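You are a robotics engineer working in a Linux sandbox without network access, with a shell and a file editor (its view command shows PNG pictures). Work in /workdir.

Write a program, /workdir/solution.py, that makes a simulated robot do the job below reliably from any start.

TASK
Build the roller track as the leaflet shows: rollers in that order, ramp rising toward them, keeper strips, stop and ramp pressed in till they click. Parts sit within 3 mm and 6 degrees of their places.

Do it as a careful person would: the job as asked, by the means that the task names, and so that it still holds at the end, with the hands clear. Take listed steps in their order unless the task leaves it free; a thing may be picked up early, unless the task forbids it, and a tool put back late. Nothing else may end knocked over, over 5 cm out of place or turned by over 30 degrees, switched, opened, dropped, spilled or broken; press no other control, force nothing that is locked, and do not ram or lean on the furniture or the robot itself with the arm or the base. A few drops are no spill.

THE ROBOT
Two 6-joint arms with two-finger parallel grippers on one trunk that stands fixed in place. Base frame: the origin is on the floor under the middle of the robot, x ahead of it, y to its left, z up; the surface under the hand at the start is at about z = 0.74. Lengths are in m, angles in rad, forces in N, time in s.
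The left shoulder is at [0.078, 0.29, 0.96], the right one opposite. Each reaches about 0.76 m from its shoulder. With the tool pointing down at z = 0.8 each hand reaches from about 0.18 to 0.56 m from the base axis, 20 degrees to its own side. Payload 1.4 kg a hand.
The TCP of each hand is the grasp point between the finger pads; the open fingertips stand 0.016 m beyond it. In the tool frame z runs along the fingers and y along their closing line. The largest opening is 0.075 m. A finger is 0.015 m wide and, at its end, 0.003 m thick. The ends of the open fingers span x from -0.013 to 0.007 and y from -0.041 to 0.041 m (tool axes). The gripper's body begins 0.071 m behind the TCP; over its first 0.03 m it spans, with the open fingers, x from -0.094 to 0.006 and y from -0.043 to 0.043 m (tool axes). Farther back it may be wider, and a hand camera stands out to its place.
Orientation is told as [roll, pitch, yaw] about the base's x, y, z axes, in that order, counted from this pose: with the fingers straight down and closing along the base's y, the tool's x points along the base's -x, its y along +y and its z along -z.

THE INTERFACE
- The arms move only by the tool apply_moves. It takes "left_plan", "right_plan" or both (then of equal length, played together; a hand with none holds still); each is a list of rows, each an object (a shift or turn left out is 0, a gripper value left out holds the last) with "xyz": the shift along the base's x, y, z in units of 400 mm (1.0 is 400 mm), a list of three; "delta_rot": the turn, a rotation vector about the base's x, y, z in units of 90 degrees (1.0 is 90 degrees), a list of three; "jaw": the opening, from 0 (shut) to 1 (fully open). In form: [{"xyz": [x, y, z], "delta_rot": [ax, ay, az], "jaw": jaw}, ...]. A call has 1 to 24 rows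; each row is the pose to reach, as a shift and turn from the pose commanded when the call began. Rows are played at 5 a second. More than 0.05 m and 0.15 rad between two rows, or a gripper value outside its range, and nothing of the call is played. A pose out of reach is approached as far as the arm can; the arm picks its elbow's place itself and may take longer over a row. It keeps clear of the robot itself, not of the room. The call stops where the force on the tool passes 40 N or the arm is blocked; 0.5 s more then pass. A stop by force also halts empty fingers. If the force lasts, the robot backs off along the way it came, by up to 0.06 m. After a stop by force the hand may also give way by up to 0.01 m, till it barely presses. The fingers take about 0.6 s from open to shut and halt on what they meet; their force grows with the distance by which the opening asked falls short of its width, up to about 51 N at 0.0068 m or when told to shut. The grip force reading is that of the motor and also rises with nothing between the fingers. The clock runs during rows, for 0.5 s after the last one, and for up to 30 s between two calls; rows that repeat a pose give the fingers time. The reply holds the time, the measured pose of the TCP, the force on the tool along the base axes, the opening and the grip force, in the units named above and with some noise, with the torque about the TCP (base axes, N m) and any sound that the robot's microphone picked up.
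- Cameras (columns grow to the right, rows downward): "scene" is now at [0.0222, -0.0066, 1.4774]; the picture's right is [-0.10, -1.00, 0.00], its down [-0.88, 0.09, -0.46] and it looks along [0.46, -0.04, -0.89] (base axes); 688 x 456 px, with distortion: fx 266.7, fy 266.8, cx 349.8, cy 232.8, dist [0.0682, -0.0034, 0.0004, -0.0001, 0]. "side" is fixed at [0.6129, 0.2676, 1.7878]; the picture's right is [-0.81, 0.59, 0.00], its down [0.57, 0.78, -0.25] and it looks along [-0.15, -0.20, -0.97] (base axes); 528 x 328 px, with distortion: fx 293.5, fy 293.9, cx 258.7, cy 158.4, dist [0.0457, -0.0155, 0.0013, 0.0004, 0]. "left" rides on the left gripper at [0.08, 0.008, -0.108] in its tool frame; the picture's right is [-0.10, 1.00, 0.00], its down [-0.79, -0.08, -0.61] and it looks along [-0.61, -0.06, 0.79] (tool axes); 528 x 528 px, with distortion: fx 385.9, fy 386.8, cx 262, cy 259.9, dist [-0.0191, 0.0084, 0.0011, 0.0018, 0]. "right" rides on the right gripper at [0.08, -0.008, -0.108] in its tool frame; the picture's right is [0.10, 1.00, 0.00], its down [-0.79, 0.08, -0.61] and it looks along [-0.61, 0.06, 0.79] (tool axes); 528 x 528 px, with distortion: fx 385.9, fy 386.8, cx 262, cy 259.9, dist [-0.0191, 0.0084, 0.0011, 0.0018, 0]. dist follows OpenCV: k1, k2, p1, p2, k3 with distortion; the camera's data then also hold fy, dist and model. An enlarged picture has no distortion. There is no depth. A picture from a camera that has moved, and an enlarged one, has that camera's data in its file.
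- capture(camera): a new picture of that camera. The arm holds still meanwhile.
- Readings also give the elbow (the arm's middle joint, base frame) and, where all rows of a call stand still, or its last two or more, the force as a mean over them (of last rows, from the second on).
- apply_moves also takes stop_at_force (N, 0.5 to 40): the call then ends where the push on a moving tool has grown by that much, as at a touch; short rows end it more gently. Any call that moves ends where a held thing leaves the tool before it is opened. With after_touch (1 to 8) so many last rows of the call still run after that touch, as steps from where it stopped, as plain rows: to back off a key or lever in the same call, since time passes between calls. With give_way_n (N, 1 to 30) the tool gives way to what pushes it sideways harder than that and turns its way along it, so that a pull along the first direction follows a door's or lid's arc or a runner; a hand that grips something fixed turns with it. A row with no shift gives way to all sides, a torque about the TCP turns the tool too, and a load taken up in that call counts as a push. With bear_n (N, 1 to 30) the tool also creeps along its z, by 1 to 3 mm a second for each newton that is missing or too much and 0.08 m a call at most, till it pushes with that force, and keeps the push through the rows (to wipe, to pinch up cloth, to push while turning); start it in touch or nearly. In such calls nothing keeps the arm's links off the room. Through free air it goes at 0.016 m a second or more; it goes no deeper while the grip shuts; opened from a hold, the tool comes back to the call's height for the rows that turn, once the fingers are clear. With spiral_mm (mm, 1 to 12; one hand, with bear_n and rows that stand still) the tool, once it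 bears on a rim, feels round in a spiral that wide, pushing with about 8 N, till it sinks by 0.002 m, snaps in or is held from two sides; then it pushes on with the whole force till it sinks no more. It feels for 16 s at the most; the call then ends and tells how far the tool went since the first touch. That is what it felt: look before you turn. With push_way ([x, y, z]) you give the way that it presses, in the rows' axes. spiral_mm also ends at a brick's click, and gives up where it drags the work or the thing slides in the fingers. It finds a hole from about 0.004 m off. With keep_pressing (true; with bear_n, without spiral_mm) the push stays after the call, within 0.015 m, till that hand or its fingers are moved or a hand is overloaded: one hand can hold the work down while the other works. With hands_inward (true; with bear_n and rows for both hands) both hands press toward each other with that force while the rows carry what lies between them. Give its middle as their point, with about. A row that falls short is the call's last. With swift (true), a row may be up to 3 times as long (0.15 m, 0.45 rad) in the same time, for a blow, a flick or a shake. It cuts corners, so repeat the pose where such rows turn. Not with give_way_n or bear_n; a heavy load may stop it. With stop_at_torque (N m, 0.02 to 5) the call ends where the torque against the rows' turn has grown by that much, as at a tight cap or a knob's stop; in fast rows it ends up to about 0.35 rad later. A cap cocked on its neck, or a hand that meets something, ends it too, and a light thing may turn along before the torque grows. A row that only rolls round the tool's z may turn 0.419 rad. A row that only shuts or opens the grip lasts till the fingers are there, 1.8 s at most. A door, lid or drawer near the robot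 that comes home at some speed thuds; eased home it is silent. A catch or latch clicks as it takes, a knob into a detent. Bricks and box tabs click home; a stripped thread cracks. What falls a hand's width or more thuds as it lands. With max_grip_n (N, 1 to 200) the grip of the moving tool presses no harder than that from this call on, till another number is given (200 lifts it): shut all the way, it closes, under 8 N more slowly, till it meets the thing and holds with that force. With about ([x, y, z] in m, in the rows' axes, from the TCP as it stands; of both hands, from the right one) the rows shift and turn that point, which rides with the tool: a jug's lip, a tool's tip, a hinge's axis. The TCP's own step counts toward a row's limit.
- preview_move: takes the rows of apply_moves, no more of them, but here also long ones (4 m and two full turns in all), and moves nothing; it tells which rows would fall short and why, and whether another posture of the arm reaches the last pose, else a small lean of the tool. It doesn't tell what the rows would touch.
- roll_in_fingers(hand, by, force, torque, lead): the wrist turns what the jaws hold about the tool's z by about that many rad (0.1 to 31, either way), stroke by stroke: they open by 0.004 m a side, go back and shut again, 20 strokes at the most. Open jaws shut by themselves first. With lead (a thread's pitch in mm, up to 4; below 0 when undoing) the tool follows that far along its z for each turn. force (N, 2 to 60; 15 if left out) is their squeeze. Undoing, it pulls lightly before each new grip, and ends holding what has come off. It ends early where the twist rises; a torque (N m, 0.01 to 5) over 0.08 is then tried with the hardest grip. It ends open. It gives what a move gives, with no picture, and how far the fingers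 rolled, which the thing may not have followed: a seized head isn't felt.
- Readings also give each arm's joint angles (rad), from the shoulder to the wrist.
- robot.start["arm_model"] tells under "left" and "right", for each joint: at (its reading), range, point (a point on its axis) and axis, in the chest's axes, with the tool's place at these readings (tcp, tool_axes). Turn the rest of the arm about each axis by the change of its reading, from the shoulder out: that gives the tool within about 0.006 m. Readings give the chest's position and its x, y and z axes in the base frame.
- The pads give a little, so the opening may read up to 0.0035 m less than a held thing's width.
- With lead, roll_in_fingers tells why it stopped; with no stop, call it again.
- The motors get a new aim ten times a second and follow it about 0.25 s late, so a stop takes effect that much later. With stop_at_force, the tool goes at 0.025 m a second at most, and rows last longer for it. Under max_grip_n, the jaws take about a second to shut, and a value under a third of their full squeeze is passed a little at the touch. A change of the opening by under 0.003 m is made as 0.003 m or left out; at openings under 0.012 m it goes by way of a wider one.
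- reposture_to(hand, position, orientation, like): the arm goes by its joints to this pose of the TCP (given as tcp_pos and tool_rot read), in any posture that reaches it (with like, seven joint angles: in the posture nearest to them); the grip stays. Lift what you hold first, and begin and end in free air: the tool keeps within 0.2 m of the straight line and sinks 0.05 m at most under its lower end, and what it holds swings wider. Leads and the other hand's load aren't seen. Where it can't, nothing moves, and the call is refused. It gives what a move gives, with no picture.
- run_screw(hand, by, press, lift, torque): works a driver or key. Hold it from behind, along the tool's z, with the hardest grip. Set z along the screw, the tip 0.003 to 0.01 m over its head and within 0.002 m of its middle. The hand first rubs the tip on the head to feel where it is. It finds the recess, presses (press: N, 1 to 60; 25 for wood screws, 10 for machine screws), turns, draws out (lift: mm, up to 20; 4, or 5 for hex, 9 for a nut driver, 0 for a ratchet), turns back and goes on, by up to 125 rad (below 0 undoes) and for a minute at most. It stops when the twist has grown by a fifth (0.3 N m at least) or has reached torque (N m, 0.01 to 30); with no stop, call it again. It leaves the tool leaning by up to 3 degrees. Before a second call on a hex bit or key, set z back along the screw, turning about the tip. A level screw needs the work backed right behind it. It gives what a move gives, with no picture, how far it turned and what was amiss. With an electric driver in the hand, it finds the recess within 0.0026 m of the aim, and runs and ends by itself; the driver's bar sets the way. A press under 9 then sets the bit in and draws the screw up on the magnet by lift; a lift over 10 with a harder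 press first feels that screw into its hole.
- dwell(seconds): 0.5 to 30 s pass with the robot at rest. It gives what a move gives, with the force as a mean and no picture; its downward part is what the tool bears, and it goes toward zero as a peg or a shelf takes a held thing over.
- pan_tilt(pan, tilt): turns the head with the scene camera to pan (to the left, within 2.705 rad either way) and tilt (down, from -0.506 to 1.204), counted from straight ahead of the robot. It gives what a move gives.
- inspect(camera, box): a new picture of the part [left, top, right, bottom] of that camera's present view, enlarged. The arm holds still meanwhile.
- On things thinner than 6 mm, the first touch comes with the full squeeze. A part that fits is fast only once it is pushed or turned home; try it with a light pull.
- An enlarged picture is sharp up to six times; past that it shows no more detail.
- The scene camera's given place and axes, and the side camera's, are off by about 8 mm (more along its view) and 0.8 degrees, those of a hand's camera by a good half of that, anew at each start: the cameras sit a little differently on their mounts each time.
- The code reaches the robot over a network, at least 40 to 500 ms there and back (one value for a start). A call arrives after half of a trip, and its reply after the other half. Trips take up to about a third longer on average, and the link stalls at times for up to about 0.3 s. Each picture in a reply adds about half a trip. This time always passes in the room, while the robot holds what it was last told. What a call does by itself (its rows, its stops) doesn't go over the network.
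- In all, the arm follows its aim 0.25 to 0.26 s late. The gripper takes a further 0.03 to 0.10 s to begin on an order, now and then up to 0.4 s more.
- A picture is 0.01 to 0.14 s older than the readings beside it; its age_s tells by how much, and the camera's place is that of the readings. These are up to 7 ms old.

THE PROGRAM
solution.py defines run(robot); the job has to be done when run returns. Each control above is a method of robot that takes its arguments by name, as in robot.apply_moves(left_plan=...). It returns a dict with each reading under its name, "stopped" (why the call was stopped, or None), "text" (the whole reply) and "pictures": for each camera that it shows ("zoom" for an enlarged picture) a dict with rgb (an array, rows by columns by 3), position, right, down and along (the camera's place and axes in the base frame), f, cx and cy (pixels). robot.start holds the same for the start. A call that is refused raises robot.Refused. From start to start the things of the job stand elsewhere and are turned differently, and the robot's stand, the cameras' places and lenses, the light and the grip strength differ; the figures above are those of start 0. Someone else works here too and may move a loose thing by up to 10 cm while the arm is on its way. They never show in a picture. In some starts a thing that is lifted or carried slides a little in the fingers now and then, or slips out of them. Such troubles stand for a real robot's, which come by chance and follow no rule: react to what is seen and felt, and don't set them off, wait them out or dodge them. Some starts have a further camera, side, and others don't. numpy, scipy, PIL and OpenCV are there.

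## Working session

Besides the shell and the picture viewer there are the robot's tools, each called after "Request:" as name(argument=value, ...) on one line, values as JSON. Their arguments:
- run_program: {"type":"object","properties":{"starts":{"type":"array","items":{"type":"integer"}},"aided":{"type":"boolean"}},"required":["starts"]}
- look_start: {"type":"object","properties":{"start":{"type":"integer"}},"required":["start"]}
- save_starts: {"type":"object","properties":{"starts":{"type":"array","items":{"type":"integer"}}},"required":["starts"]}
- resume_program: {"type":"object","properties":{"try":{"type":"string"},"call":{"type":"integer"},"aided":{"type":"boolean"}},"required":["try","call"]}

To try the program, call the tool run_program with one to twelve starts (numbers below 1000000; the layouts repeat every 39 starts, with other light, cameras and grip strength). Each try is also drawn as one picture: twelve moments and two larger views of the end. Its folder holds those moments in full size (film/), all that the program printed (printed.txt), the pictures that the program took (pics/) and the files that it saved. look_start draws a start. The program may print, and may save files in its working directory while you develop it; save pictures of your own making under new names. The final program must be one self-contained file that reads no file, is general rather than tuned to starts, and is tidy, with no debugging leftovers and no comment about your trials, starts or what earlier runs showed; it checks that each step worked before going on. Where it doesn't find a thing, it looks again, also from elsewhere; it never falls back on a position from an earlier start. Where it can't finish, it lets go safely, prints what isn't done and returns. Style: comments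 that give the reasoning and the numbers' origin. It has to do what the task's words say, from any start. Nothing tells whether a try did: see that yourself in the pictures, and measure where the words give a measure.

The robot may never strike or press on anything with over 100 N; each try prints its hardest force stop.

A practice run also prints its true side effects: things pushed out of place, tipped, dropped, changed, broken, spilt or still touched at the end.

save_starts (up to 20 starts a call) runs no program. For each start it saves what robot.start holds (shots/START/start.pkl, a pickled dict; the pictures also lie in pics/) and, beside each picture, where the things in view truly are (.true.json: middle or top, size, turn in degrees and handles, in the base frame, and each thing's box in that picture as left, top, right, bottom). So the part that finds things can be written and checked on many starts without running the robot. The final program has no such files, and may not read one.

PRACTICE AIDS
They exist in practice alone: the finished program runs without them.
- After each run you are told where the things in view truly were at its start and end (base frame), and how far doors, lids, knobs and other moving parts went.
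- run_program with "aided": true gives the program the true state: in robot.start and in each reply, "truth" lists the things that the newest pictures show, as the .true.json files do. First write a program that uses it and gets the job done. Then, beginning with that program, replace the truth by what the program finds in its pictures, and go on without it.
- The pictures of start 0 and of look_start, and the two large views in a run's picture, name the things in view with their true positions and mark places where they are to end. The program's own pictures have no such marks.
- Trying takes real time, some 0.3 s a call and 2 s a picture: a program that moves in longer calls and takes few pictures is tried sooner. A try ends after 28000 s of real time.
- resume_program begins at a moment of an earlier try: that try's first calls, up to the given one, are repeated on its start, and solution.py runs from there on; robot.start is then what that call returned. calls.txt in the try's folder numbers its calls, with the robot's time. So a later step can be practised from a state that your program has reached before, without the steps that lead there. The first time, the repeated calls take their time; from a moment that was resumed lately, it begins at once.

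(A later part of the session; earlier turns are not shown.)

```bash
cd /workdir; cp -r src dev/old/src_ctx14; python3 dev/final.py /tmp/clean.py; sed -n 1,440p /tmp/clean.py
```

```text
UNUSED _
UNUSED local next_stop arm
3061 lines; 45 over 120, longest 145
from contextlib import suppress
from functools import cache, cached_property
from itertools import product

import cv2
import numpy as np
from scipy.ndimage import distance_transform_edt
from scipy.optimize import linear_sum_assignment
from scipy.spatial import ConvexHull
from scipy.spatial.transform import Rotation

MM = 1e-3
DEG = np.pi / 180
HANDS = ("left", "right")
SIDE = {"left": 1, "right": -1}
TABLE = 0.74
UP = np.array([0.0, 0.0, 1.0])
DOWN = np.diag([-1.0, 1.0, -1.0])  # tool axes at roll = pitch = yaw = 0


# ---------------------------------------------------------------- rigid motions

def rot(v):
    return cv2.Rodrigues(np.asarray(v, float))[0]


def rot_x(a):
    return rot([a, 0, 0])


def rot_y(a):
    return rot([0, a, 0])


def rot_z(a):
    return rot([0, 0, a])


def log_rot(R):
    return Rotation.from_matrix(R).as_rotvec()


def pose(R=None, p=(0, 0, 0)):
    T = np.eye(4)
    if R is not None:
        T[:3, :3] = R
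    T[:3, 3] = p
    return T


def shift(x, y, z):
    return pose(None, (x, y, z))


def inv(T):
    return pose(T[:3, :3].T, -T[:3, :3].T @ T[:3, 3])


def apply(T, P):
    return np.asarray(P) @ T[:3, :3].T + T[:3, 3]


def motion(v):
    """Pose from a small shift v[:3] and a turn v[3:]."""
    return pose(rot(v[3:]), v[:3])


def log_pose(T):
    return np.r_[T[:3, 3], log_rot(T[:3, :3])]


def skew(p):
    return np.array([[0, -p[2], p[1]], [p[2], 0, -p[0]], [-p[1], p[0], 0]])


def adjoint(T):
    """Carries a small motion from the frame T into T's parent frame."""
    R = T[:3, :3]
    return np.block([[R, skew(T[:3, 3]) @ R], [np.zeros((3, 3)), R]])


def unit(v):
    v = np.asarray(v, float)
    return v / np.maximum(np.linalg.norm(v, axis=-1, keepdims=True), 1e-12)


def norm(v):
    return float(np.linalg.norm(v))


def wrap(a):
    return (a + np.pi) % (2 * np.pi) - np.pi


def apart(A, B):
    """Distance and angle between two poses."""
    return norm(A[:3, 3] - B[:3, 3]), norm(log_rot(A[:3, :3] @ B[:3, :3].T))


def blend(A, B, t):
    turn = log_rot(B[:3, :3] @ A[:3, :3].T)
    return pose(rot(turn * t) @ A[:3, :3], A[:3, 3] + (B[:3, 3] - A[:3, 3]) * t)


def moved(T, d):
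    """T shifted by d along the parent's axes."""
    return shift(*d) @ T


def heading(v):
    return float(np.arctan2(v[1], v[0]))


# ---------------------------------------------------------------- the arm's geometry

# Ranges, and the joints' places at zero angles (from robot.start["arm_model"]; the same for both
# arms but mirrored).
Q_LOW = np.array([-2.583, -1.535, 0.035, -1.535, 0.035, -2.059])
Q_HIGH = np.array([3.019, 2.059, 3.054, 1.535, 3.106, 2.059])
UPPER_ARM, FOREARM, WRIST_LINK = 0.264, float(np.hypot(0.06, 0.245)), 0.074
WRIST_TO_TCP = np.array([0.044, 0.0, 0.1663])  # tool axes
LEAST_BEND = 0.12  # the elbow is never straightened further; that costs 1 mm of reach
WORKING_BEND = 0.38  # with the elbow straighter than this the readings stray by up to a centimetre


def chain(hand, q):
    """Tool pose, and a point on and the direction of each joint's axis, at joint angles q."""
    s = SIDE[hand]
    points = np.array([[0.06, 0.3 * s, 0.96], [0.08, 0.3 * s, 0.96], [0.08, 0.3 * s, 1.224],
                       [0.02, 0.3 * s, 1.469], [0.02, 0.3 * s, 1.543], [0.02, 0.3 * s, 1.543]])
    axes = np.array([[0, 0, -s], [0, 1, 0], [0, 1, 0], [0, 1, 0], [-s, 0, 0], [0, 1, 0]], float)
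    T = np.eye(4)
    for i in range(6):
        R = rot(axes[i] * q[i])
        T = T @ pose(R, points[i] - R @ points[i])
        points[i], axes[i] = apply(T, points[i]), T[:3, :3] @ axes[i]
    return T @ pose([[1, 0, 0], [0, 0, -s], [0, s, 0]], [0.064, 0.1337 * s, 1.543]), points, axes


def joint_angles(hand, T):
    """Joint angles for the tool poses T (..., 4, 4), elbow up, and how far the arm could still stretch."""
    s = SIDE[hand]
    R = T[..., :3, :3]
    W = T[..., :3, 3] - R @ WRIST_TO_TCP - [0.06, 0.3 * s, 0.96]
    swing = np.arctan2(W[..., 1], W[..., 0])
    c, n = np.cos(swing)[..., None], np.sin(swing)[..., None]
    outward, sideways, upward = c * R[..., 0, :] + n * R[..., 1, :], c * R[..., 1, :] - n * R[..., 0, :], R[..., 2, :]
    q5 = np.arccos(np.clip(-s * sideways[..., 2], -1, 1))
    pitch = np.arctan2(outward[..., 2], upward[..., 2]) % (2 * np.pi)
    out = np.hypot(W[..., 0], W[..., 1]) - 0.02 - WRIST_LINK * np.sin(pitch)
    high = W[..., 2] - WRIST_LINK * np.cos(pitch)
    span = np.hypot(out, high)
    bend = np.arccos(np.clip((span ** 2 - UPPER_ARM ** 2 - FOREARM ** 2) / (2 * UPPER_ARM * FOREARM), -1, np.cos(LEAST_BEND)))
    q2 = np.arctan2(out, high) - np.arctan2(FOREARM * np.sin(bend), UPPER_ARM + FOREARM * np.cos(bend))
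    q3 = bend + np.arctan2(0.06, 0.245)
    across = np.cos(pitch)[..., None] * outward - np.sin(pitch)[..., None] * upward
    q6 = s * np.arctan2(across[..., 1], across[..., 0])
    return np.stack([-s * swing, q2, q3, pitch - q2 - q3, q5, q6], -1), UPPER_ARM + FOREARM - MM - span


def tool_poses(hand, q):
    """The tool poses for many sets of joint angles q (..., 6)."""
    s, flat = SIDE[hand], q.reshape(-1, 6)
    leans = np.cumsum(flat[:, 1:4], axis=1) - [0, np.arctan2(0.06, 0.245), 0]
    out, high = 0.02 + np.sin(leans) @ (UPPER_ARM, FOREARM, WRIST_LINK), np.cos(leans) @ (UPPER_ARM, FOREARM, WRIST_LINK)
    T = np.tile(np.eye(4), (len(flat), 1, 1))
    T[:, :3, :3] = (Rotation.from_euler("ZYX", np.c_[-s * flat[:, 0], leans[:, 2], -s * flat[:, 4]]).as_matrix()
                    @ Rotation.from_rotvec(np.outer(flat[:, 5], [0, 1, 0])).as_matrix() @ [[1, 0, 0], [0, 0, -s], [0, s, 0]])
    T[:, :3, 3] = np.c_[0.06 + out * np.cos(flat[:, 0]), s * (0.3 - out * np.sin(flat[:, 0])), 0.96 + high] + T[:, :3, :3] @ WRIST_TO_TCP
    return T.reshape(q.shape[:-1] + (4, 4))


CAMERA = np.array([90, 0, -120]) * MM  # the middle of its housing, in tool axes
# The shut hand as balls (tool axes: x, y, z, radius; and the side on which each moves as the fingers open):
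# fingertips, the fingers' roots, the body's corners, camera and wrist.
HAND_BALLS = np.array([(x, side * y, z, radius, side * opens) for side in (1, -1) for x, y, z, radius, opens in (
    (0, 0, 10, 7, 1), (0, 12, -55, 12, 1), (-45, 12, -50, 12, 1), (-85, 12, -55, 13, 1), (0, 32, -78, 13, 0), (-85, 32, -78, 13, 0))]
    + [(*CAMERA / MM, 28, 0), (-44, 0, -166, 40, 0)]) * [MM, MM, MM, MM, 0.5]
DECK = np.array([0.163, 0.47, 0.865])  # the robot refuses to move a hand in here: x, y and z of the corner


def body_room(hand, T, q, gap):
    """How far hands at the poses T (joint angles q) stay from the deck, the head's post and the own upper arm."""
    balls = HAND_BALLS[:, :3] + np.multiply.outer(gap, np.outer(HAND_BALLS[:, 4], [0, 1, 0]))
    P = balls @ np.swapaxes(T[..., :3, :3], -1, -2) + T[..., None, :3, 3]
    swing, lean = -SIDE[hand] * q[..., :1], q[..., 1:2]
    outward = np.stack([np.cos(swing), np.sin(swing), 0 * swing], -1)
    along = outward * np.sin(lean)[..., None] + UP * np.cos(lean)[..., None]
    off = P - [0.06, 0.3 * SIDE[hand], 0.96] - 0.02 * outward
    off -= along * np.clip((off * along).sum(-1, keepdims=True), -0.03, UPPER_ARM)
    room = np.min([np.linalg.norm(off, axis=-1) - 0.045, np.hypot(P[..., 0], P[..., 1]) - 0.06,
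                   np.max([P[..., 0] - DECK[0], np.abs(P[..., 1]) - DECK[1], P[..., 2] - DECK[2]], axis=0)], axis=0)
    return (room - HAND_BALLS[:, 3]).min(-1)


def gravity_torques(hand, q):
    """The joints' loads (N m) under guessed link masses; only their trend with posture matters."""
    T, P, A = chain(hand, q)
    masses = np.array([0, 1.2, 1.0, 0.4, 0.35, 0.8])
    centres = np.vstack([P[0], (P[1:4] + P[2:5]) / 2, P[4], apply(T, [-0.03, 0, -0.09])])
    return np.array([np.cross(masses[i:] @ (centres[i:] - P[i]), -9.81 * UP) @ A[i] for i in range(6)])

# ---------------------------------------------------------------- shapes

def box(x0, x1, y0, y1, z0, z1):
    return np.array([[x, y, z] for x in (x0, x1) for y in (y0, y1) for z in (z0, z1)], float)


def prism(xz, y0, y1):
    return np.array([[x, y, z] for x, z in xz for y in (y0, y1)], float)


def drum(radius, y0, y1, facets):
    angles = (np.arange(facets) + 0.5) * 2 * np.pi / facets
    return prism(radius * np.c_[np.cos(angles), np.sin(angles)], y0, y1)


def face_planes(V):
    E = ConvexHull(V).equations
    return E[np.unique(np.round(E, 5) + 0.0, axis=0, return_index=True)[1]]


class Shape:
    """A thing as convex solids (they hide and collide) and edges (they show in pictures).

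    All is given in mm. An edge may be rounded: then it is the axis of the rounding,
    and the outline that a camera sees lies one radius beside it.
    """

    def __init__(self):
        self.corners, self.planes, self.edges = [], [], []

    def solid(self, V):
        self.corners.append(V * MM)
        self.planes.append(face_planes(V * MM))

    def line(self, a, b, weight=1.0):
        self.edges.append(np.r_[np.multiply(a, MM), np.multiply(b, MM), np.zeros(7), weight, weight])

    def path(self, points, weight=1.0):
            self.line(a, b, weight)

    def body(self, V, radius=0.0, crease=0.5, keep=None):
        """A convex solid with its own edges; crease weighs those inside its outline."""
        self.solid(V)
        planes = face_planes(V)
        on = np.abs(V @ planes[:, :3].T + planes[:, 3]) < 1e-3
        core = np.array([v + np.linalg.lstsq(planes[o, :3], np.full(o.sum(), -radius), rcond=None)[0]
                         for v, o in zip(V, on)])
        for i in range(len(V)):
            for j in range(i):
                faces = np.flatnonzero(on[i] & on[j])
                if len(faces) == 2 and (keep is None or keep(V[i], V[j])):
                    n1, n2 = planes[faces, :3]
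                    inner = crease if n1 @ n2 < 0.85 else 0.0  # facets of a round face don't show
                    self.edges.append(np.r_[core[i] * MM, core[j] * MM, n1, n2, radius * MM, 1.0, inner])

    def done(self):
        self.edges = np.array(self.edges).reshape(-1, 15)
        self.hull = np.vstack(self.corners)
        self.centres = np.array([V.mean(0) for V in self.corners])
        self.radii = np.array([np.linalg.norm(V - V.mean(0), axis=1).max() for V in self.corners])
        return self

    def skin(self, spacing):
        """Points spread over the solids' faces, about spacing apart, with the corners."""
        points = [self.hull]
        for V, E in zip(self.corners, self.planes):
            for plane in E:
                face = V[np.abs(V @ plane[:3] + plane[3]) < 2e-5]
                axes = np.linalg.svd(face - face.mean(0))[2][:2]
                flat = (face - face[0]) @ axes.T
                a, b = [np.linspace(lo, hi, int((hi - lo) / spacing) + 2) for lo, hi in zip(flat.min(0), flat.max(0))]
                P = face[0] + np.stack(np.meshgrid(a, b), -1).reshape(-1, 2) @ axes
                points.append(P[(P @ E[:, :3].T + E[:, 3]).max(1) < 2e-5])
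                ring = face[cv2.convexHull(flat.astype(np.float32), returnPoints=False)[:, 0]]
                points += [np.linspace(p, q, int(norm(q - p) / spacing) + 2) for p, q in zip(ring, np.roll(ring, 1, 0))]
        P = np.vstack(points)
        P = P[self.gap(P) > -0.2 * MM]
        return P[np.unique(np.round(P / (0.6 * spacing)), axis=0, return_index=True)[1]]

    def hides(self, P, eye, margin):
        """Which of the points P lie behind this shape, grown by margin, as seen from eye."""
        hidden = np.zeros(len(P), bool)
        ray = eye - P
        length = np.einsum("ij,ij->i", ray, ray)
        for E, c, r in zip(self.planes, self.centres, self.radii):
            t = np.clip(np.einsum("ij,ij->i", c - P, ray) / length, 0, 1)
            off = P + ray * t[:, None] - c
            near = np.flatnonzero((np.einsum("ij,ij->i", off, off) < (r + 2 * abs(margin)) ** 2) & ~hidden)
            if len(near):
                a = P[near] @ E[:, :3].T + E[:, 3] - margin
                b = ray[near] @ E[:, :3].T + 1e-12
                t = -a / b
                hidden[near] = np.where(b < 0, t, 0).max(1).clip(0) < np.where(b > 0, t, 1).min(1).clip(None, 1)
        return hidden

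    def gap(self, P):
        """Distance of each point from the shape (a lower bound near edges; below 0 inside)."""
        return np.min([(P @ E[:, :3].T + E[:, 3]).max(1) for E in self.planes], axis=0)


# The parts' sizes, in mm, are measured from enlarged pictures of them.
# Channel frame: origin on the mat under its middle, the arrow points along -x.
NOTCHES = (np.arange(8) - 3.5) * 52


def make_channel():
    s = Shape()
    s.solid(box(-240, 240, -34, 34, 0, 3))
    top = [(-240, 32)]
    for x in NOTCHES:
        top += [(x - 6, 32), (x - 3.4, 29), (x - 3.4, 22), (x + 3.4, 22), (x + 3.4, 29), (x + 6, 32)]
    top.append((240, 32))
    ends = [[(-240, 0), (-240, 32)]]
    for x in NOTCHES:
        ends += [[(x - 3.4, 0), (x - 3.4, 29), (x - 6, 32)], [(x + 3.4, 0), (x + 3.4, 29), (x + 6, 32)]]
    ends.append([(240, 0), (240, 32)])
    for k in (1, -1):
        s.solid(np.array([[x, k * y, z] for x in (-240, 240)
                          for y, z in ((31, 0), (31, 11), (32.4, 14), (34, 14), (34, 0))], float))
        s.solid(box(-240, 240, 22 * k, 25 * k, 0, 22))
        for a, b in zip(ends[::2], ends[1::2]):
            s.solid(prism(a + b, 22 * k, 25 * k))
        for y in (22 * k, 25 * k):
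            # Short edges are all that fixes the place along the channel, so they weigh more.
            for (x0, z0), (x1, z1) in zip(top, top[1:]):
                s.line((x0, y, z0), (x1, y, z1), 1.0 if abs(x1 - x0) > 10 else 2.0)
            s.line((-240, y, 3), (240, y, 3), 0.6)
        for x, z in top:
            s.line((x, 22 * k, z), (x, 25 * k, z), 2.0)
        s.line((-240, 34 * k, 14), (240, 34 * k, 14))
        s.line((-240, 32.4 * k, 14), (240, 32.4 * k, 14), 0.4)
        s.line((-240, 34 * k, 0), (240, 34 * k, 0), 0.3)
        for x in (-206, 0, 206):  # roofed blocks in the groove; a strip goes between two of them
            s.solid(prism([(x - 2, 0), (x - 2, 17), (x, 21), (x + 2, 17), (x + 2, 0)], 25 * k, 31 * k))
        for x in (-240, 240):
            s.path([(x, k * y, z) for y, z in ((34, 0), (34, 14), (32.4, 14))])
            s.path([(x, k * y, z) for y, z in ((31, 3), (25, 3), (25, 32))], 2.0)
            s.line((x, 22 * k, 32), (x, 22 * k, 24), 2.0)
    for x0 in (-240, -213, 204, 237):
        s.solid(box(x0, x0 + 3, -22, 22, 0, 24))
        for x in (x0, x0 + 3):
            s.line((x, -22, 24), (x, 22, 24), 1.5)
            s.line((x, -22, 3), (x, 22, 3), 1.0 if abs(x) < 240 else 0.0)
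    s.path([(-200, -15, 3.2), (-200, 15, 3.2), (-80.3, 15, 3.2), (-80.3, -15, 3.2), (-200, -15, 3.2)])
    return s.done()


def make_roller():
    """Origin in its middle, axle along y."""
    s = Shape()
    s.body(drum(18.08, -20, 20, 24), 1.0, 0.3)
    s.solid(drum(7, -21.5, 21.5, 8))
    s.body(drum(3, -24, 24, 8), 0.0, 0.3)
    return s.done()


def make_strip():
    """Origin under the middle of the web, length along x, head up."""
    s = Shape()
    s.body(box(-101, 101, -2.6, 2.6, 0, 30), 0.9, 0.4)
    s.body(box(-101, 101, -6.6, 6.6, 30, 38), 0.9, 0.4)
    s.edges = [np.r_[e[:13], e[13:] * (1 if abs(e[3] - e[0]) > 0.1 else 3)] for e in s.edges]
    return s.done()


def make_stop():
    """Origin under the middle of the foot; a rubber pad on each face."""
    s = Shape()
    s.body(box(-11.5, 11.5, -21.6, 21.6, 0, 29.2), 0.5, 0.4)
    # The head's lower edges don't show against the foot.
    s.body(box(-9.5, 9.5, -25, 25, 29.2, 70), 3.6, 0.2, lambda a, b: max(a[2], b[2]) > 30)
    s.solid(box(-10.4, 10.4, -17, 17, 45.6, 64))
    for x in (-10.4, 10.4):
        s.path([(x, y, z) for y, z in ((-17, 45.6), (17, 45.6), (17, 64), (-17, 64), (-17, 45.6))], 0.7)
    s.edges = [np.r_[e[:13], e[13:] * (1.5 if abs(e[3] - e[0]) > 0.005 else 1)] for e in s.edges]
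    return s.done()


def make_ramp():
    """Origin under its middle, the high side facing -x."""
    s = Shape()
    s.body(prism([(-14.6, 0), (14.6, 0), (14.6, 29.7), (-14.6, 41)], -21.6, 21.6), 0.7, 0.35)
    return s.done()


RACK_SEATS = [(x, 0, 23) for x in (-99, -33, 33, 99)]
HOLDER_SLOTS = (-25, 25)


def make_rack(full):
    """The rollers lie across it."""
    s = Shape()
    s.body(box(-130, 130, -36.1, 36.1, 0, 4), 0.8, 0.2)
    for k in (1, -1):
        s.body(box(-115, 115, 22 * k, 27 * k, 4, 26), 0.0, 0.3)
    for seat in RACK_SEATS * full:
        s.body(drum(18.08, -20, 20, 24) + seat, 1.0, 0.2)
    return s.done()


def make_holder():
    s = Shape()
    s.body(box(-42.2, 42.2, -85.3, 85.3, 0, 4), 0.8, 0.2)
    for x in HOLDER_SLOTS:
        for j, k in ((1, 1), (1, -1), (-1, 1), (-1, -1)):
            s.body(box(x + 3.4 * j, x + 8.8 * j, 54 * k, 66 * k, 4, 15.5), 0.7, 0.4)
    return s.done()


CHANNEL, ROLLER, STRIP, STOP, RAMP = make_channel(), make_roller(), make_strip(), make_stop(), make_ramp()
RACK, FULL_RACK, HOLDER = make_rack(False), make_rack(True), make_holder()

# A finger's sections in the tool frame: z, x from, x to, y from, y to (y from the pad's plane).
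FINGER = [(15.8, -7, 5.7, 0, 2.7), (-12.5, -30.6, 7, 0.8, 6.6), (-34, -56, 8.1, 1.8, 14.4),
          (-48, -95, 8.7, 2.4, 23), (-71, -95, 9.3, 2.8, 23)]
TIP = FINGER[0][0] * MM
FULL_GAP = 0.075


def make_gripper(gap):
    """Fingers, body, motor and camera. Its edges are the fingers' outline as their own camera sees it."""
    s = Shape()
    g = gap / 2 / MM
    for k in (1, -1):
        cuts = [[[x, k * (g + y), z] for x in (x0, x1) for y in (y0, y1)] for z, x0, x1, y0, y1 in FINGER]
        for a, b in zip(cuts, cuts[1:]):
            s.solid(np.array(a + b))
        s.path([(x, k * (g + y), z) for x, y, z in ((-7, 0, 15.8), (5.7, 0, 15.8), (5.7, 2.7, 15.8))], 2.0)
        s.path([(x, k * (g + y), z) for x, y, z in ((5.7, 2.7, 15.8), (7, 6.6, -12.5), (9.1, 22.1, -55.3))])
        s.path([(x, k * (g + y), z) for x, y, z in ((-7, 0, 15.8), (-30.6, 0.8, -12.5), (-39, 1.3, -22.6))])
    s.solid(box(-95, 9, -43, 43, -88, -61))
    s.solid(drum(32, -200, -88, 8)[:, [0, 2, 1]] - [44, 0, 0])
    s.solid(box(9, 108, -22, 22, -140, -98))  # the camera on its rod
    return s.done()

# ---------------------------------------------------------------- pictures
```

```bash
sed -n 440,890p /tmp/clean.py
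```

```text
BINS = 8  # edge directions told apart in the coarse search
MAT_RGB = np.array([0.6, 0.94, 1.0])  # the mat's colour in a light that makes the white rollers grey


def hsv(rgb):
    """Hue (degrees, from -40 on so that red stays in one piece), saturation and value."""
    h, s, v = cv2.split(cv2.cvtColor(rgb, cv2.COLOR_RGB2HSV))
    return (h + 40) % 360 - 40, s, v


class Picture:
    """One picture with its camera: projection, and maps of where edges lie."""

    def __init__(self, data):
        self.rgb = data["rgb"]
        self.size = np.array(self.rgb.shape[1::-1])
        self.f = np.array([data["f"], data.get("fy", data["f"])], float)
        self.c = np.array([data["cx"], data["cy"]], float)
        self.dist = None if data.get("dist") is None else np.array(data["dist"], float)
        axes = np.array([data["right"], data["down"], data["along"]]).T
        self.at = pose(Rotation.from_matrix(axes).as_matrix(), data["position"])  # as it is believed to be
        # The root evens out contrast, so that black parts keep their edges.
        self.tone = cv2.GaussianBlur(np.sqrt(self.rgb.astype(np.float32) + 8), (0, 0), 0.8)
        self._nearest = self._paints = self._detail = None

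    def project(self, P):
        xy = P[..., :2] / np.maximum(P[..., 2:], 1e-3)
        if self.dist is not None:
            k1, k2, p1, p2, _ = self.dist
            x, y = xy[..., 0], xy[..., 1]
            r = np.minimum(x * x + y * y, 4.0)
            d = 1 + r * (k1 + r * k2)
            xy = np.stack([x * d + 2 * p1 * x * y + p2 * (r + 2 * x * x),
                           y * d + p1 * (r + 2 * y * y) + 2 * p2 * x * y], -1)
        return xy * self.f + self.c

    def rays(self, u):
        xy = (np.asarray(u, float).reshape(-1, 2) - self.c) / self.f
        if self.dist is not None:
            xy = cv2.undistortPoints(xy[:, None], np.eye(3), self.dist)[:, 0]
        return np.c_[xy, np.ones(len(xy))]

    def inside(self, u, border=0):
        return np.all((u >= border) & (u <= self.size - 1 - border), axis=-1)

    def pixels(self, P):
        """Where points of the base frame show."""
        return self.project(apply(inv(self.at), P))

    def ground(self, u, z):
        """The points at height z that the pixels u show."""
        ray = self.rays(u) @ self.at[:3, :3].T
        return self.at[:3, 3] + ray * (z - self.at[2, 3]) / ray[:, 2:]

    def paint(self, name):
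        """Mask of one of the colours on the bench; the limits lie midway between their hues."""
        if self._paints is None:
            rgb = cv2.GaussianBlur(self.rgb, (0, 0), 1.0).astype(np.float32)
            raw, s, v = hsv(rgb)
            mat = (raw > 130) & (raw < 210) & (s > 0.17) & (s < 0.6) & (v > 40)
            # The mat is the same in every light, so it serves to take out colour cast and exposure.
            gain = MAT_RGB / (np.median(rgb[mat], axis=0) if mat.mean() > 0.01 else 100 * MAT_RGB)
            # That fails where glare clips the red; there a warm colour is one that outdoes the light's own cast.
            glare = (v > 240) & (raw < 85) & (s > max(0.24, 1.04 - gain.min() / gain.max()))
            h, s, v = hsv(rgb * gain.astype(np.float32))
            h = np.where(glare, raw - 5, h)
            green = (h > 155) & (h < 208) & (s > 0.25) & (rgb.min(2) < 225)
            vivid = (s > 0.4) & (v > 0.35) | (s > 0.28) & (v > 1.3) & (h < 80) | glare  # gloss makes paint paler
            pale = ~green & ~vivid & (s < 0.33)
            self._paints = {
                "mat": green & (v > 0.42), "red": vivid & (h < 8), "orange": vivid & (h >= 8) & (h < 36),
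                "yellow": vivid & (h >= 36) & (h < 80), "blue": vivid & (h > 208) & (h < 245),
                "white": pale & (v > 1.1), "shaded white": pale & (v > 0.72),
                "black": (v < 0.42) | (~green & ~vivid & (v <= 1.1))}
        return self._paints[name]

    def slopes(self):
        return [cv2.Sobel(self.tone, cv2.CV_32F, *d, scale=1 / 8) for d in ((1, 0), (0, 1))]

    def detail(self, C):
        """How far the pixels of the points C (camera's frame) stand out of their surroundings; soft shading doesn't."""
        if self._detail is None:
            self._detail = cv2.dilate(np.linalg.norm(self.tone - cv2.GaussianBlur(self.tone, (0, 0), 2.0), axis=2), np.ones((3, 3)))
        u = np.round(self.project(C)).astype(int)
        return self._detail[u[:, 1], u[:, 0]]

    @cached_property
    def grain(self):
        """The slope that noise and the mat's mottle give; an edge must stand out of it."""
        gx, gy = self.slopes()
        return max(0.035, float(np.percentile(np.sqrt((gx * gx + gy * gy).sum(2))[::3, ::3], 40)))

    def nearest_edges(self):
        """For each direction and pixel, the nearest edge pixel of about that direction."""
        if self._nearest is None:
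            gx, gy = self.slopes()
            xx, xy, yy = (gx * gx).sum(2), (gx * gy).sum(2), (gy * gy).sum(2)
            angle = 0.5 * np.arctan2(2 * xy, xx - yy)
            strength = np.sqrt(xx + yy)
            gain = 60 / self.grain
            dx, dy = [np.clip(strength * gain * f(angle), -3e4, 3e4).astype(np.int16) for f in (np.cos, np.sin)]
            edge = cv2.Canny(dx, dy, 130, 240, L2gradient=True) > 0
            self._nearest = np.full((BINS,) + edge.shape + (2,), -999, np.int16)
            for b in range(BINS):
                mask = edge & (np.abs(np.sin(angle - b * np.pi / BINS)) < 0.36)
                if mask.any():
                    label = cv2.distanceTransformWithLabels((~mask).astype(np.uint8), cv2.DIST_L2, 3,
                                                            labelType=cv2.DIST_LABEL_PIXEL)[1]
                    self._nearest[b] = np.argwhere(mask)[:, ::-1].astype(np.int16)[label - 1]
        return self._nearest

    def edge_offsets(self, u, n, reach):
        """How far along the normals n the best edge lies from the pixels u (nan: none)."""
        s = np.arange(-reach - 1.5, reach + 1.51, 0.5)
        along = np.c_[n[:, 1], -n[:, 0]]
        profile = 0
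        for k in (-1.5, 0, 1.5):
            m = (u[:, None] + n[:, None] * s[:, None] + along[:, None] * k).astype(np.float32)
            profile = profile + cv2.remap(self.tone, m[..., 0], m[..., 1], cv2.INTER_LINEAR,
                                          borderMode=cv2.BORDER_REPLICATE) / 3
        g = np.linalg.norm(profile[:, 3:] - profile[:, :-3], axis=2) / 1.5
        s = (s[3:] + s[:-3]) / 2
        mid = g[:, 1:-1]
        peak = (mid >= g[:, 2:]) & (mid > g[:, :-2]) & (mid > 1.8 * self.grain)
        merit = peak * np.minimum(mid / self.grain, 10) * np.exp(-(s[1:-1] / (0.7 * reach)) ** 2)
        j = merit.argmax(1) + 1
        i = np.arange(len(j))
        bend = np.minimum(g[i, j - 1] - 2 * g[i, j] + g[i, j + 1], -1e-6)
        return np.where(merit.max(1) > 0, s[j] + 0.25 * (g[i, j - 1] - g[i, j + 1]) / bend, np.nan)


def outline(pic, shape, T, hiders=(), step=5.0):
    """Points on the edges that show of a shape at T: places, edge directions, weights, outward directions.

    T and the poses of the hiders (shape, pose, margin) are in the camera's frame.
    """
    eye = inv(T)[:3, 3]
    E = shape.edges
    a, d = E[:, :3], E[:, 3:6] - E[:, :3]
    sight = eye - a - d / 2
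    span = np.linalg.norm(np.cross(d, unit(sight)), axis=1) / np.linalg.norm(sight, axis=1) * pic.f[0] / step
    count = np.clip(np.round(span), span > 0.4, 200).astype(int)
    i = np.repeat(np.arange(len(E)), count)
    t = (np.arange(len(i)) - np.repeat(np.cumsum(count) - count, count) + 0.75) / (count[i] + 0.5)
    P, D, E = a[i] + d[i] * t[:, None], unit(d)[i], E[i]
    n1, n2, radius = E[:, 6:9], E[:, 9:12], E[:, 12:13]
    sight = unit(eye - P)
    front1, front2 = [np.einsum("ij,ij->i", n, sight) >= 0 for n in (n1, n2)]
    out = unit(np.cross(D, sight))
    out *= np.sign(np.einsum("ij,ij->i", out, n1 + n2))[:, None]
    rim = front1 != front2
    P = P + radius * np.where(rim[:, None], out, unit(n1 + n2))
    # A rounded edge is tested where the sharp corner of its solid is.
    probe = P + radius * unit(n1 + n2) * 0.75
    w = np.where(rim, E[:, 13], E[:, 14] * front1)
    C = apply(T, P)
    keep = (w > 0) & (C[:, 2] > 0.03) & pic.inside(pic.project(C), 3)
    keep[keep] = ~shape.hides(probe[keep], eye, -0.15 * MM)
    for other, at, margin in hiders:
        back = inv(at)
        keep[keep] = ~other.hides(apply(back, C[keep]), back[:3, 3], margin)
    return P[keep], D[keep], w[keep], (out * rim[:, None])[keep]


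def linearise(pic, P, D, T):
    """Pixels, edge normals, and how a small motion in the shape's frame shifts the edges."""
    C = apply(T, P)
    u = pic.project(C)
    flow = np.stack([(pic.project(C + T[:3, k] * 1e-5) - u) / 1e-5 for k in range(3)], -1)
    t = unit(np.einsum("ijk,ik->ij", flow, D))
    n = np.c_[-t[:, 1], t[:, 0]]
    push = np.einsum("ij,ijk->ik", n, flow)
    return u, n, np.c_[push, np.cross(P, push)]


class Fit:
    """T: pose in the camera's frame. info: what the picture tells of a motion in the shape's
    frame. share: the part of the outline that lies on edges. seen: the outline's length, px."""

    def __init__(self, T, info=None, share=0.0, seen=0.0, strain=0.0):
        self.T, self.share, self.seen, self.strain = T, share, seen, strain
        self.info = np.zeros((6, 6)) if info is None else info


def search(pic, shape, T, spread, hiders, keep):
    """Coarse search round T: the best few distinct values of xi, for poses T * motion(spread @ xi)."""
    P, D, w, _ = outline(pic, shape, T, hiders, 4.0)
    if len(P) < 12:
        return []
    rng = np.random.default_rng(0)
    pick = rng.permutation(len(P))[:350]
    P, D, w = P[pick], D[pick], w[pick]
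    u, n, J = linearise(pic, P, D, T)
    J = J @ spread
    sway = float(np.sqrt(np.mean((J * J).sum(1))))
    if sway < 1.0:
        return [np.zeros(spread.shape[1])]
    bins = np.round(np.arctan2(n[:, 1], n[:, 0]) / np.pi * BINS).astype(int) % BINS
    nearest = pic.nearest_edges()
    P32, top = P.astype(np.float32), pic.size - 1

    def misses(xi, m=len(P)):
        v = xi @ spread.T
        R = (T[:3, :3] @ Rotation.from_rotvec(v[:, 3:]).as_matrix()).astype(np.float32)
        u = pic.project(P32[:m] @ R.transpose(0, 2, 1) + apply(T, v[:, :3])[:, None].astype(np.float32))
        at = np.clip(u + 0.5, 0, top).astype(int)
        return nearest[bins[:m], at[..., 1], at[..., 0]] - u

    def merit(xi, width, m=len(P)):
        miss = (misses(xi, m) ** 2).sum(2)
        return np.exp(-miss / (2 * width ** 2)) @ w[:m] / w[:m].sum() - 0.002 * (xi * xi).sum(1)

    k = spread.shape[1]
    xi = rng.normal(size=(int(np.clip(12 * sway ** 2, 60, 4000)), k)) * 1.2
    xi[0] = 0
    width = float(np.clip(sway / 4, 1.5, 7))
    xi = xi[np.argsort(-merit(xi, width, min(len(P), 160)))[:int(np.clip(5 * sway, 12, 90))]]
    for width in np.geomspace(width, 1.0, 9):
        miss = misses(xi)
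        weight = w / (1 + (miss * miss).sum(2) / width ** 2) ** 2 / (width ** 2 * len(P) / 60)
        JW = J.T * weight[:, None]
        pull = JW @ (miss * n).sum(2)[..., None] - xi[..., None]
        xi = xi + np.linalg.solve(JW @ J + np.eye(k), pull)[..., 0]
    best = []
    for x in xi[np.argsort(-merit(xi, 1.0))]:
        if all(np.sqrt(np.mean((J @ (x - y)) ** 2)) > 1.2 for y in best):
            best.append(x)
        if len(best) == keep:
            break
    return best


def refine(pic, shape, T0, spread, xi, hiders, reaches=(3.0, 2.0, 1.5)):
    """Pull the outline onto the edges next to it, to a fraction of a pixel."""
    P, D, w, out = outline(pic, shape, T0 @ motion(spread @ xi), hiders, 4.0)
    if len(P) < 12:
        return Fit(T0)
    # Neighbouring points err alike, so a whole outline counts as 40 independent ones at most.
    trust = 1 / (0.3 ** 2 * max(1.0, w.sum() / 40))
    # Blur makes a thing look a little fatter or thinner; that must not be taken for distance.
    x = np.r_[xi, 0]
    for reach in reaches:
        u, n, J = linearise(pic, P, D, T0 @ motion(spread @ x[:-1]))
        A = np.c_[J @ spread, 0.3 * np.sign((J[:, :3] * out).sum(1))]
        miss = pic.edge_offsets(u, n, reach) - A[:, -1] * x[-1]
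        found = np.isfinite(miss)
        miss, step = np.nan_to_num(miss), np.zeros(len(x))
        for _ in range(3):
            weight = found * w * trust / (1 + ((miss - A @ step) / (0.4 * reach)) ** 2)
            step = np.linalg.solve((A.T * weight) @ A + np.eye(len(x)), (A.T * weight) @ miss - x)
        x = x + step
    share = (found * w * np.exp(-0.5 * ((miss - A @ step) / 0.7) ** 2)).sum() / w.sum()
    fat = (J.T * weight) @ A[:, -1]
    info = (J.T * weight) @ J - np.outer(fat, fat) / (1 + weight @ A[:, -1] ** 2)
    return Fit(T0 @ motion(spread @ x[:-1]), info, share, 4.0 * w.sum(), float(x @ x))


def fit_shape(pic, shape, T, spread, hiders=(), keep=3):
    """The pose near T that best explains the picture.

    spread (6 x k) holds the standard motions, in the shape's frame, by which T may be off.
    """
    fits = [refine(pic, shape, T, spread, xi, hiders) for xi in search(pic, shape, T, spread, hiders, keep)]
    return max(fits, key=lambda f: f.share - 0.002 * f.strain, default=Fit(T))


# ---------------------------------------------------------------- the things on the bench

def resting(shape, down):
    """Pose of a shape that lies on the plane z = 0 with its direction `down` downward, centred."""
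    down = unit(down)
    axis = np.cross(down, -UP)
    R = rot(unit(axis) * np.arccos(-down[2])) if norm(axis) > 1e-6 else rot_x(np.pi * (down[2] > 0))
    P = shape.hull @ R.T
    return pose(R, -np.r_[(P.min(0) + P.max(0))[:2] / 2, P[:, 2].min()])


class Kind:
    """downs: the directions in the part's frame that can point down when it rests.
    twins: the turns that leave it looking the same."""

    def __init__(self, name, shape, paints, downs=((0, 0, -1),), twins=(np.eye(4),)):
        self.name, self.shape, self.paints, self.twins = name, shape, paints, twins
        self.rests = [resting(shape, d) for d in downs]
        self.middle = (shape.hull.min(0) + shape.hull.max(0)) / 2
        self.skin = shape.skin(0.003)
        self.round = shape is ROLLER


# A fallen roller lies flat, or propped up on something, or askew on its axle's end (4 mm over 14 mm).
TUMBLES = [rot_z(yaw * DEG) @ rot_x(tilt * DEG) for tilt, step in ((0, 30), (28, 30), (52, 60), (74, 60))
           for yaw in range(0, 360 if tilt else 180, step)]
HALF_TURN = pose(rot_z(np.pi))
EITHER_WAY = (np.eye(4), HALF_TURN)
SPINS = [way @ pose(rot_y(a * DEG)) for way in EITHER_WAY for a in range(-40, 41, 10)]
ROLLERS = {paints[0]: Kind(paints[0] + " roller", ROLLER, paints, twins=SPINS)
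           for paints in (["blue"], ["red"], ["white", "shaded white"])}
# A lying strip rests on its head's side and its web's edge: 4 mm over 30 mm.
KEEPER = Kind("keeper strip", STRIP, ["orange"], [(0, 0, -1), (0, -30, -4), (0, 0, 1)], EITHER_WAY)
CARTON_STOP = Kind("stop", STOP, ["yellow", "black"], [(0, 0, -1), (1, 0, 0.03), (0, 1, -0.1), (0, 0, 1)], EITHER_WAY)
ENTRY_RAMP = Kind("ramp", RAMP, ["black"], [(0, 0, -1), (-1, 0, 0), (1, 0, 0), (0, 1, 0), (0, -1, 0), (11.3, 0, 29.2)])
TRACK = Kind("channel", CHANNEL, ["white"])
ROLLER_RACK = Kind("rack", RACK, ["black"])
STRIP_HOLDER = Kind("holder", HOLDER, ["black"])


class Thing:
    """A thing and its pose in the base frame. seat: its place in the channel's frame, once there.
    fast: it has been pressed home."""

    def __init__(self, kind, T, score=0.0):
        self.kind, self.shape, self.T, self.score = kind, kind.shape, T, score
        self.seat, self.fast = None, False
        self.trail = []  # the poses that it was dragged from

    @property
    def middle(self):
        return apply(self.T, self.kind.middle)

    def lies_at(self, T):
        """Whether it has that pose, as far as one picture can tell."""
        if self.kind.round:
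            return norm(self.middle - T[:3, 3]) < 0.004 and norm(np.cross(self.T[:3, 1], T[:3, 1])) < 6 * DEG
        return (norm(self.middle - apply(T, self.kind.middle)) < 0.006
                and min(apart(self.T, T @ twin)[1] for twin in self.kind.twins) < 8 * DEG)


def notch(colour, k):
    return ROLLERS[colour], shift(NOTCHES[k] * MM, 0, 25 * MM)


# The leaflet's steps: the kinds of parts with their seats. The notches count from the stop's end.
STEPS = [[notch("blue", 7), notch("red", 1), notch("red", 4)],
         [notch("white", k) for k in (0, 2, 3, 5, 6)],
         [(KEEPER, shift(x * MM, y * MM, 3 * MM)) for x in (-103, 103) for y in (-28, 28)],
         [(CARTON_STOP, shift(-225 * MM, 0, 3 * MM))],
         [(ENTRY_RAMP, shift(222 * MM, 0, 3 * MM))]]
PLACES = sum(STEPS, [])


def hiders_in(pic, things, margin=0.5 * MM):
    back = inv(pic.at)
    return [(t.shape, back @ t.T, margin) for t in things]


def unhidden(pic, C, hiders):
    """Those of the points C (camera's frame) that show in the picture."""
    C = C[(C[:, 2] > 0.03) & pic.inside(pic.project(C), 1)]
    for other, at, margin in hiders:
        back = inv(at)
        C = C[~other.hides(apply(back, C), back[:3, 3], margin + 0.5 * MM)]
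    return C


def painted(pic, kind, T, hiders):
    """The share of what shows of a part at T (camera's frame) that has its colour, and how much shows."""
    P = kind.skin[::3]
    P = P[~kind.shape.hides(P, inv(T)[:3, 3], -0.3 * MM)]
    C = unhidden(pic, apply(T, P), hiders)
    if len(C) < 8:
        return 0.0, 0.0
    u = pic.project(C)
    u = np.round(u + unit(pic.project(apply(T, kind.middle)) - u) * 1.5).astype(int).clip(0, pic.size - 1)
    hit = np.any([pic.paint(p)[u[:, 1], u[:, 0]] for p in kind.paints], axis=0)
    return float(hit.mean()), len(C) / len(P)


DRUM = np.array([rot_y(a * DEG) @ [0.018, y * MM, 0] for a in range(0, 360, 8) for y in range(-14, 15, 2)])


def sleek(pic, kind, T, hiders):
    """From 0 to 1, how well a white roller stands out. The white channel has lines and streaks enough for a
    roller's outline almost anywhere; but there the outline is faint in places, or other edges cross the drum."""
    if kind is not ROLLERS["white"]:
        return 1.0
    P = DRUM[(unit(DRUM * [1, 0, 1]) * unit(inv(T)[:3, 3] - DRUM)).sum(1) > 0.6]
    drum = unhidden(pic, apply(T, P), [(shape, at, margin + 2.5 * MM) for shape, at, margin in hiders])
    rim = apply(T, outline(pic, ROLLER, T, hiders)[0])
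    crossed = pic.detail(drum) > 0.9
    faint = pic.detail(rim) < 0.3
    return float(np.exp(-2.5 * (crossed.sum() + 1) / (len(drum) + 10) - 1.5 * faint.sum() / (len(rim) + 1)))


def play(kind, T, shift_sd, turn_sd, axes=np.eye(3), pivot=None):
    """Spread for a part at T that may be off along and about `axes`, turning about its middle or the pivot."""
    frame = pose(T[:3, :3].T @ axes, kind.middle if pivot is None else apply(inv(T), pivot))
    spread = adjoint(frame) * np.r_[np.broadcast_to(shift_sd, 3), np.broadcast_to(turn_sd, 3)]
    if kind.round:
        spread[4] = 0  # a roller's spin doesn't show
    return spread


def silhouette(pic, shape, T, canvas, value=1):
    """Paint a shape at T (base frame) into a canvas of the picture's size."""
    for V in shape.corners:
        u = np.round(pic.pixels(apply(T, V)) * 8).astype(np.int32)
        cv2.fillConvexPoly(canvas, cv2.convexHull(u), value, shift=3)
    return canvas


def cradles(things):
    """The poses in which racks and channel can hold a roller."""
    seats = {ROLLER_RACK: RACK_SEATS, TRACK: [(x, 0, 25) for x in NOTCHES]}
    return [t.T @ shift(*np.multiply(p, MM)) for t in things for p in seats.get(t.kind, ())]


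def upright(T):
    """A roller's pose with the spin that brings its z axis highest; its grasps count from there."""
    return T @ pose(rot_y(np.arctan2(T[2, 0], T[2, 2])))


def overlap(P, things):
    """How deep each set of points P (..., n, 3) reaches into the things."""
    depth = np.zeros(P.shape[:-2])
    for t in things:
        Q = apply(inv(t.T), P)
        near = np.all((Q > t.shape.hull.min(0)) & (Q < t.shape.hull.max(0)), axis=-1)
        gaps = np.zeros(near.shape)
        gaps[near] = t.shape.gap(Q[near])
        depth = np.maximum(depth, -gaps.min(-1))
    return depth


def grounded(kind, T, eye, others):
    """One picture tells little of distance: slides the part along the line of sight to the lowest place where
    it lies on the mat or on the other things. Gives that pose, and by how much it is still against nature."""
    middle = apply(T, kind.middle)
    ray = (eye - middle) / (eye - middle)[2]
    if kind.round:
        for seat in cradles(others):
            if norm(middle + ray * (seat[2, 3] - middle[2]) - seat[:3, 3]) < 0.006 and abs(T[:3, 1] @ seat[:3, 1]) > 0.98:
                return seat, 0.0
    if kind is KEEPER and T[2, 2] > 0.97:
        for slot in [t.T @ pose(rot_z(np.pi / 2), (x * MM, 0, 4 * MM))
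                     for t in others if t.kind is STRIP_HOLDER for x in HOLDER_SLOTS]:
            along, across, _ = apply(inv(slot), T[:3, 3] + ray * (slot[2, 3] - T[2, 3]))
            if abs(across) < 0.004 and abs(along) < 0.035 and abs(T[:3, 0] @ slot[:3, 1]) < 0.05:
                return slot @ shift(along, 0, 0), 0.0
    P = apply(T, kind.skin)
    lifts = TABLE - P[:, 2].min() + np.arange(0, 0.05, 0.001)
    depth = overlap(P[::2] + lifts[:, None, None] * ray, others)
    # An overlap of 1 mm is within the error of the poses. A strip can't hang in the air at both ends for long.
    k = np.argmin(lifts + 15 * np.maximum(depth - MM, 0) + 2 * depth)
    return moved(T, ray * lifts[k]), 4 * max(depth[k] - 0.002, 0) + 0.5 * (lifts[k] - lifts[0])

# ---------------------------------------------------------------- the view from above

VIEW_X, VIEW_Y = (0.10, 0.92), (-0.78, 0.78)  # the bench, as far as it matters to the arms
COARSE = 4  # mm to a pixel in the first search for things
```

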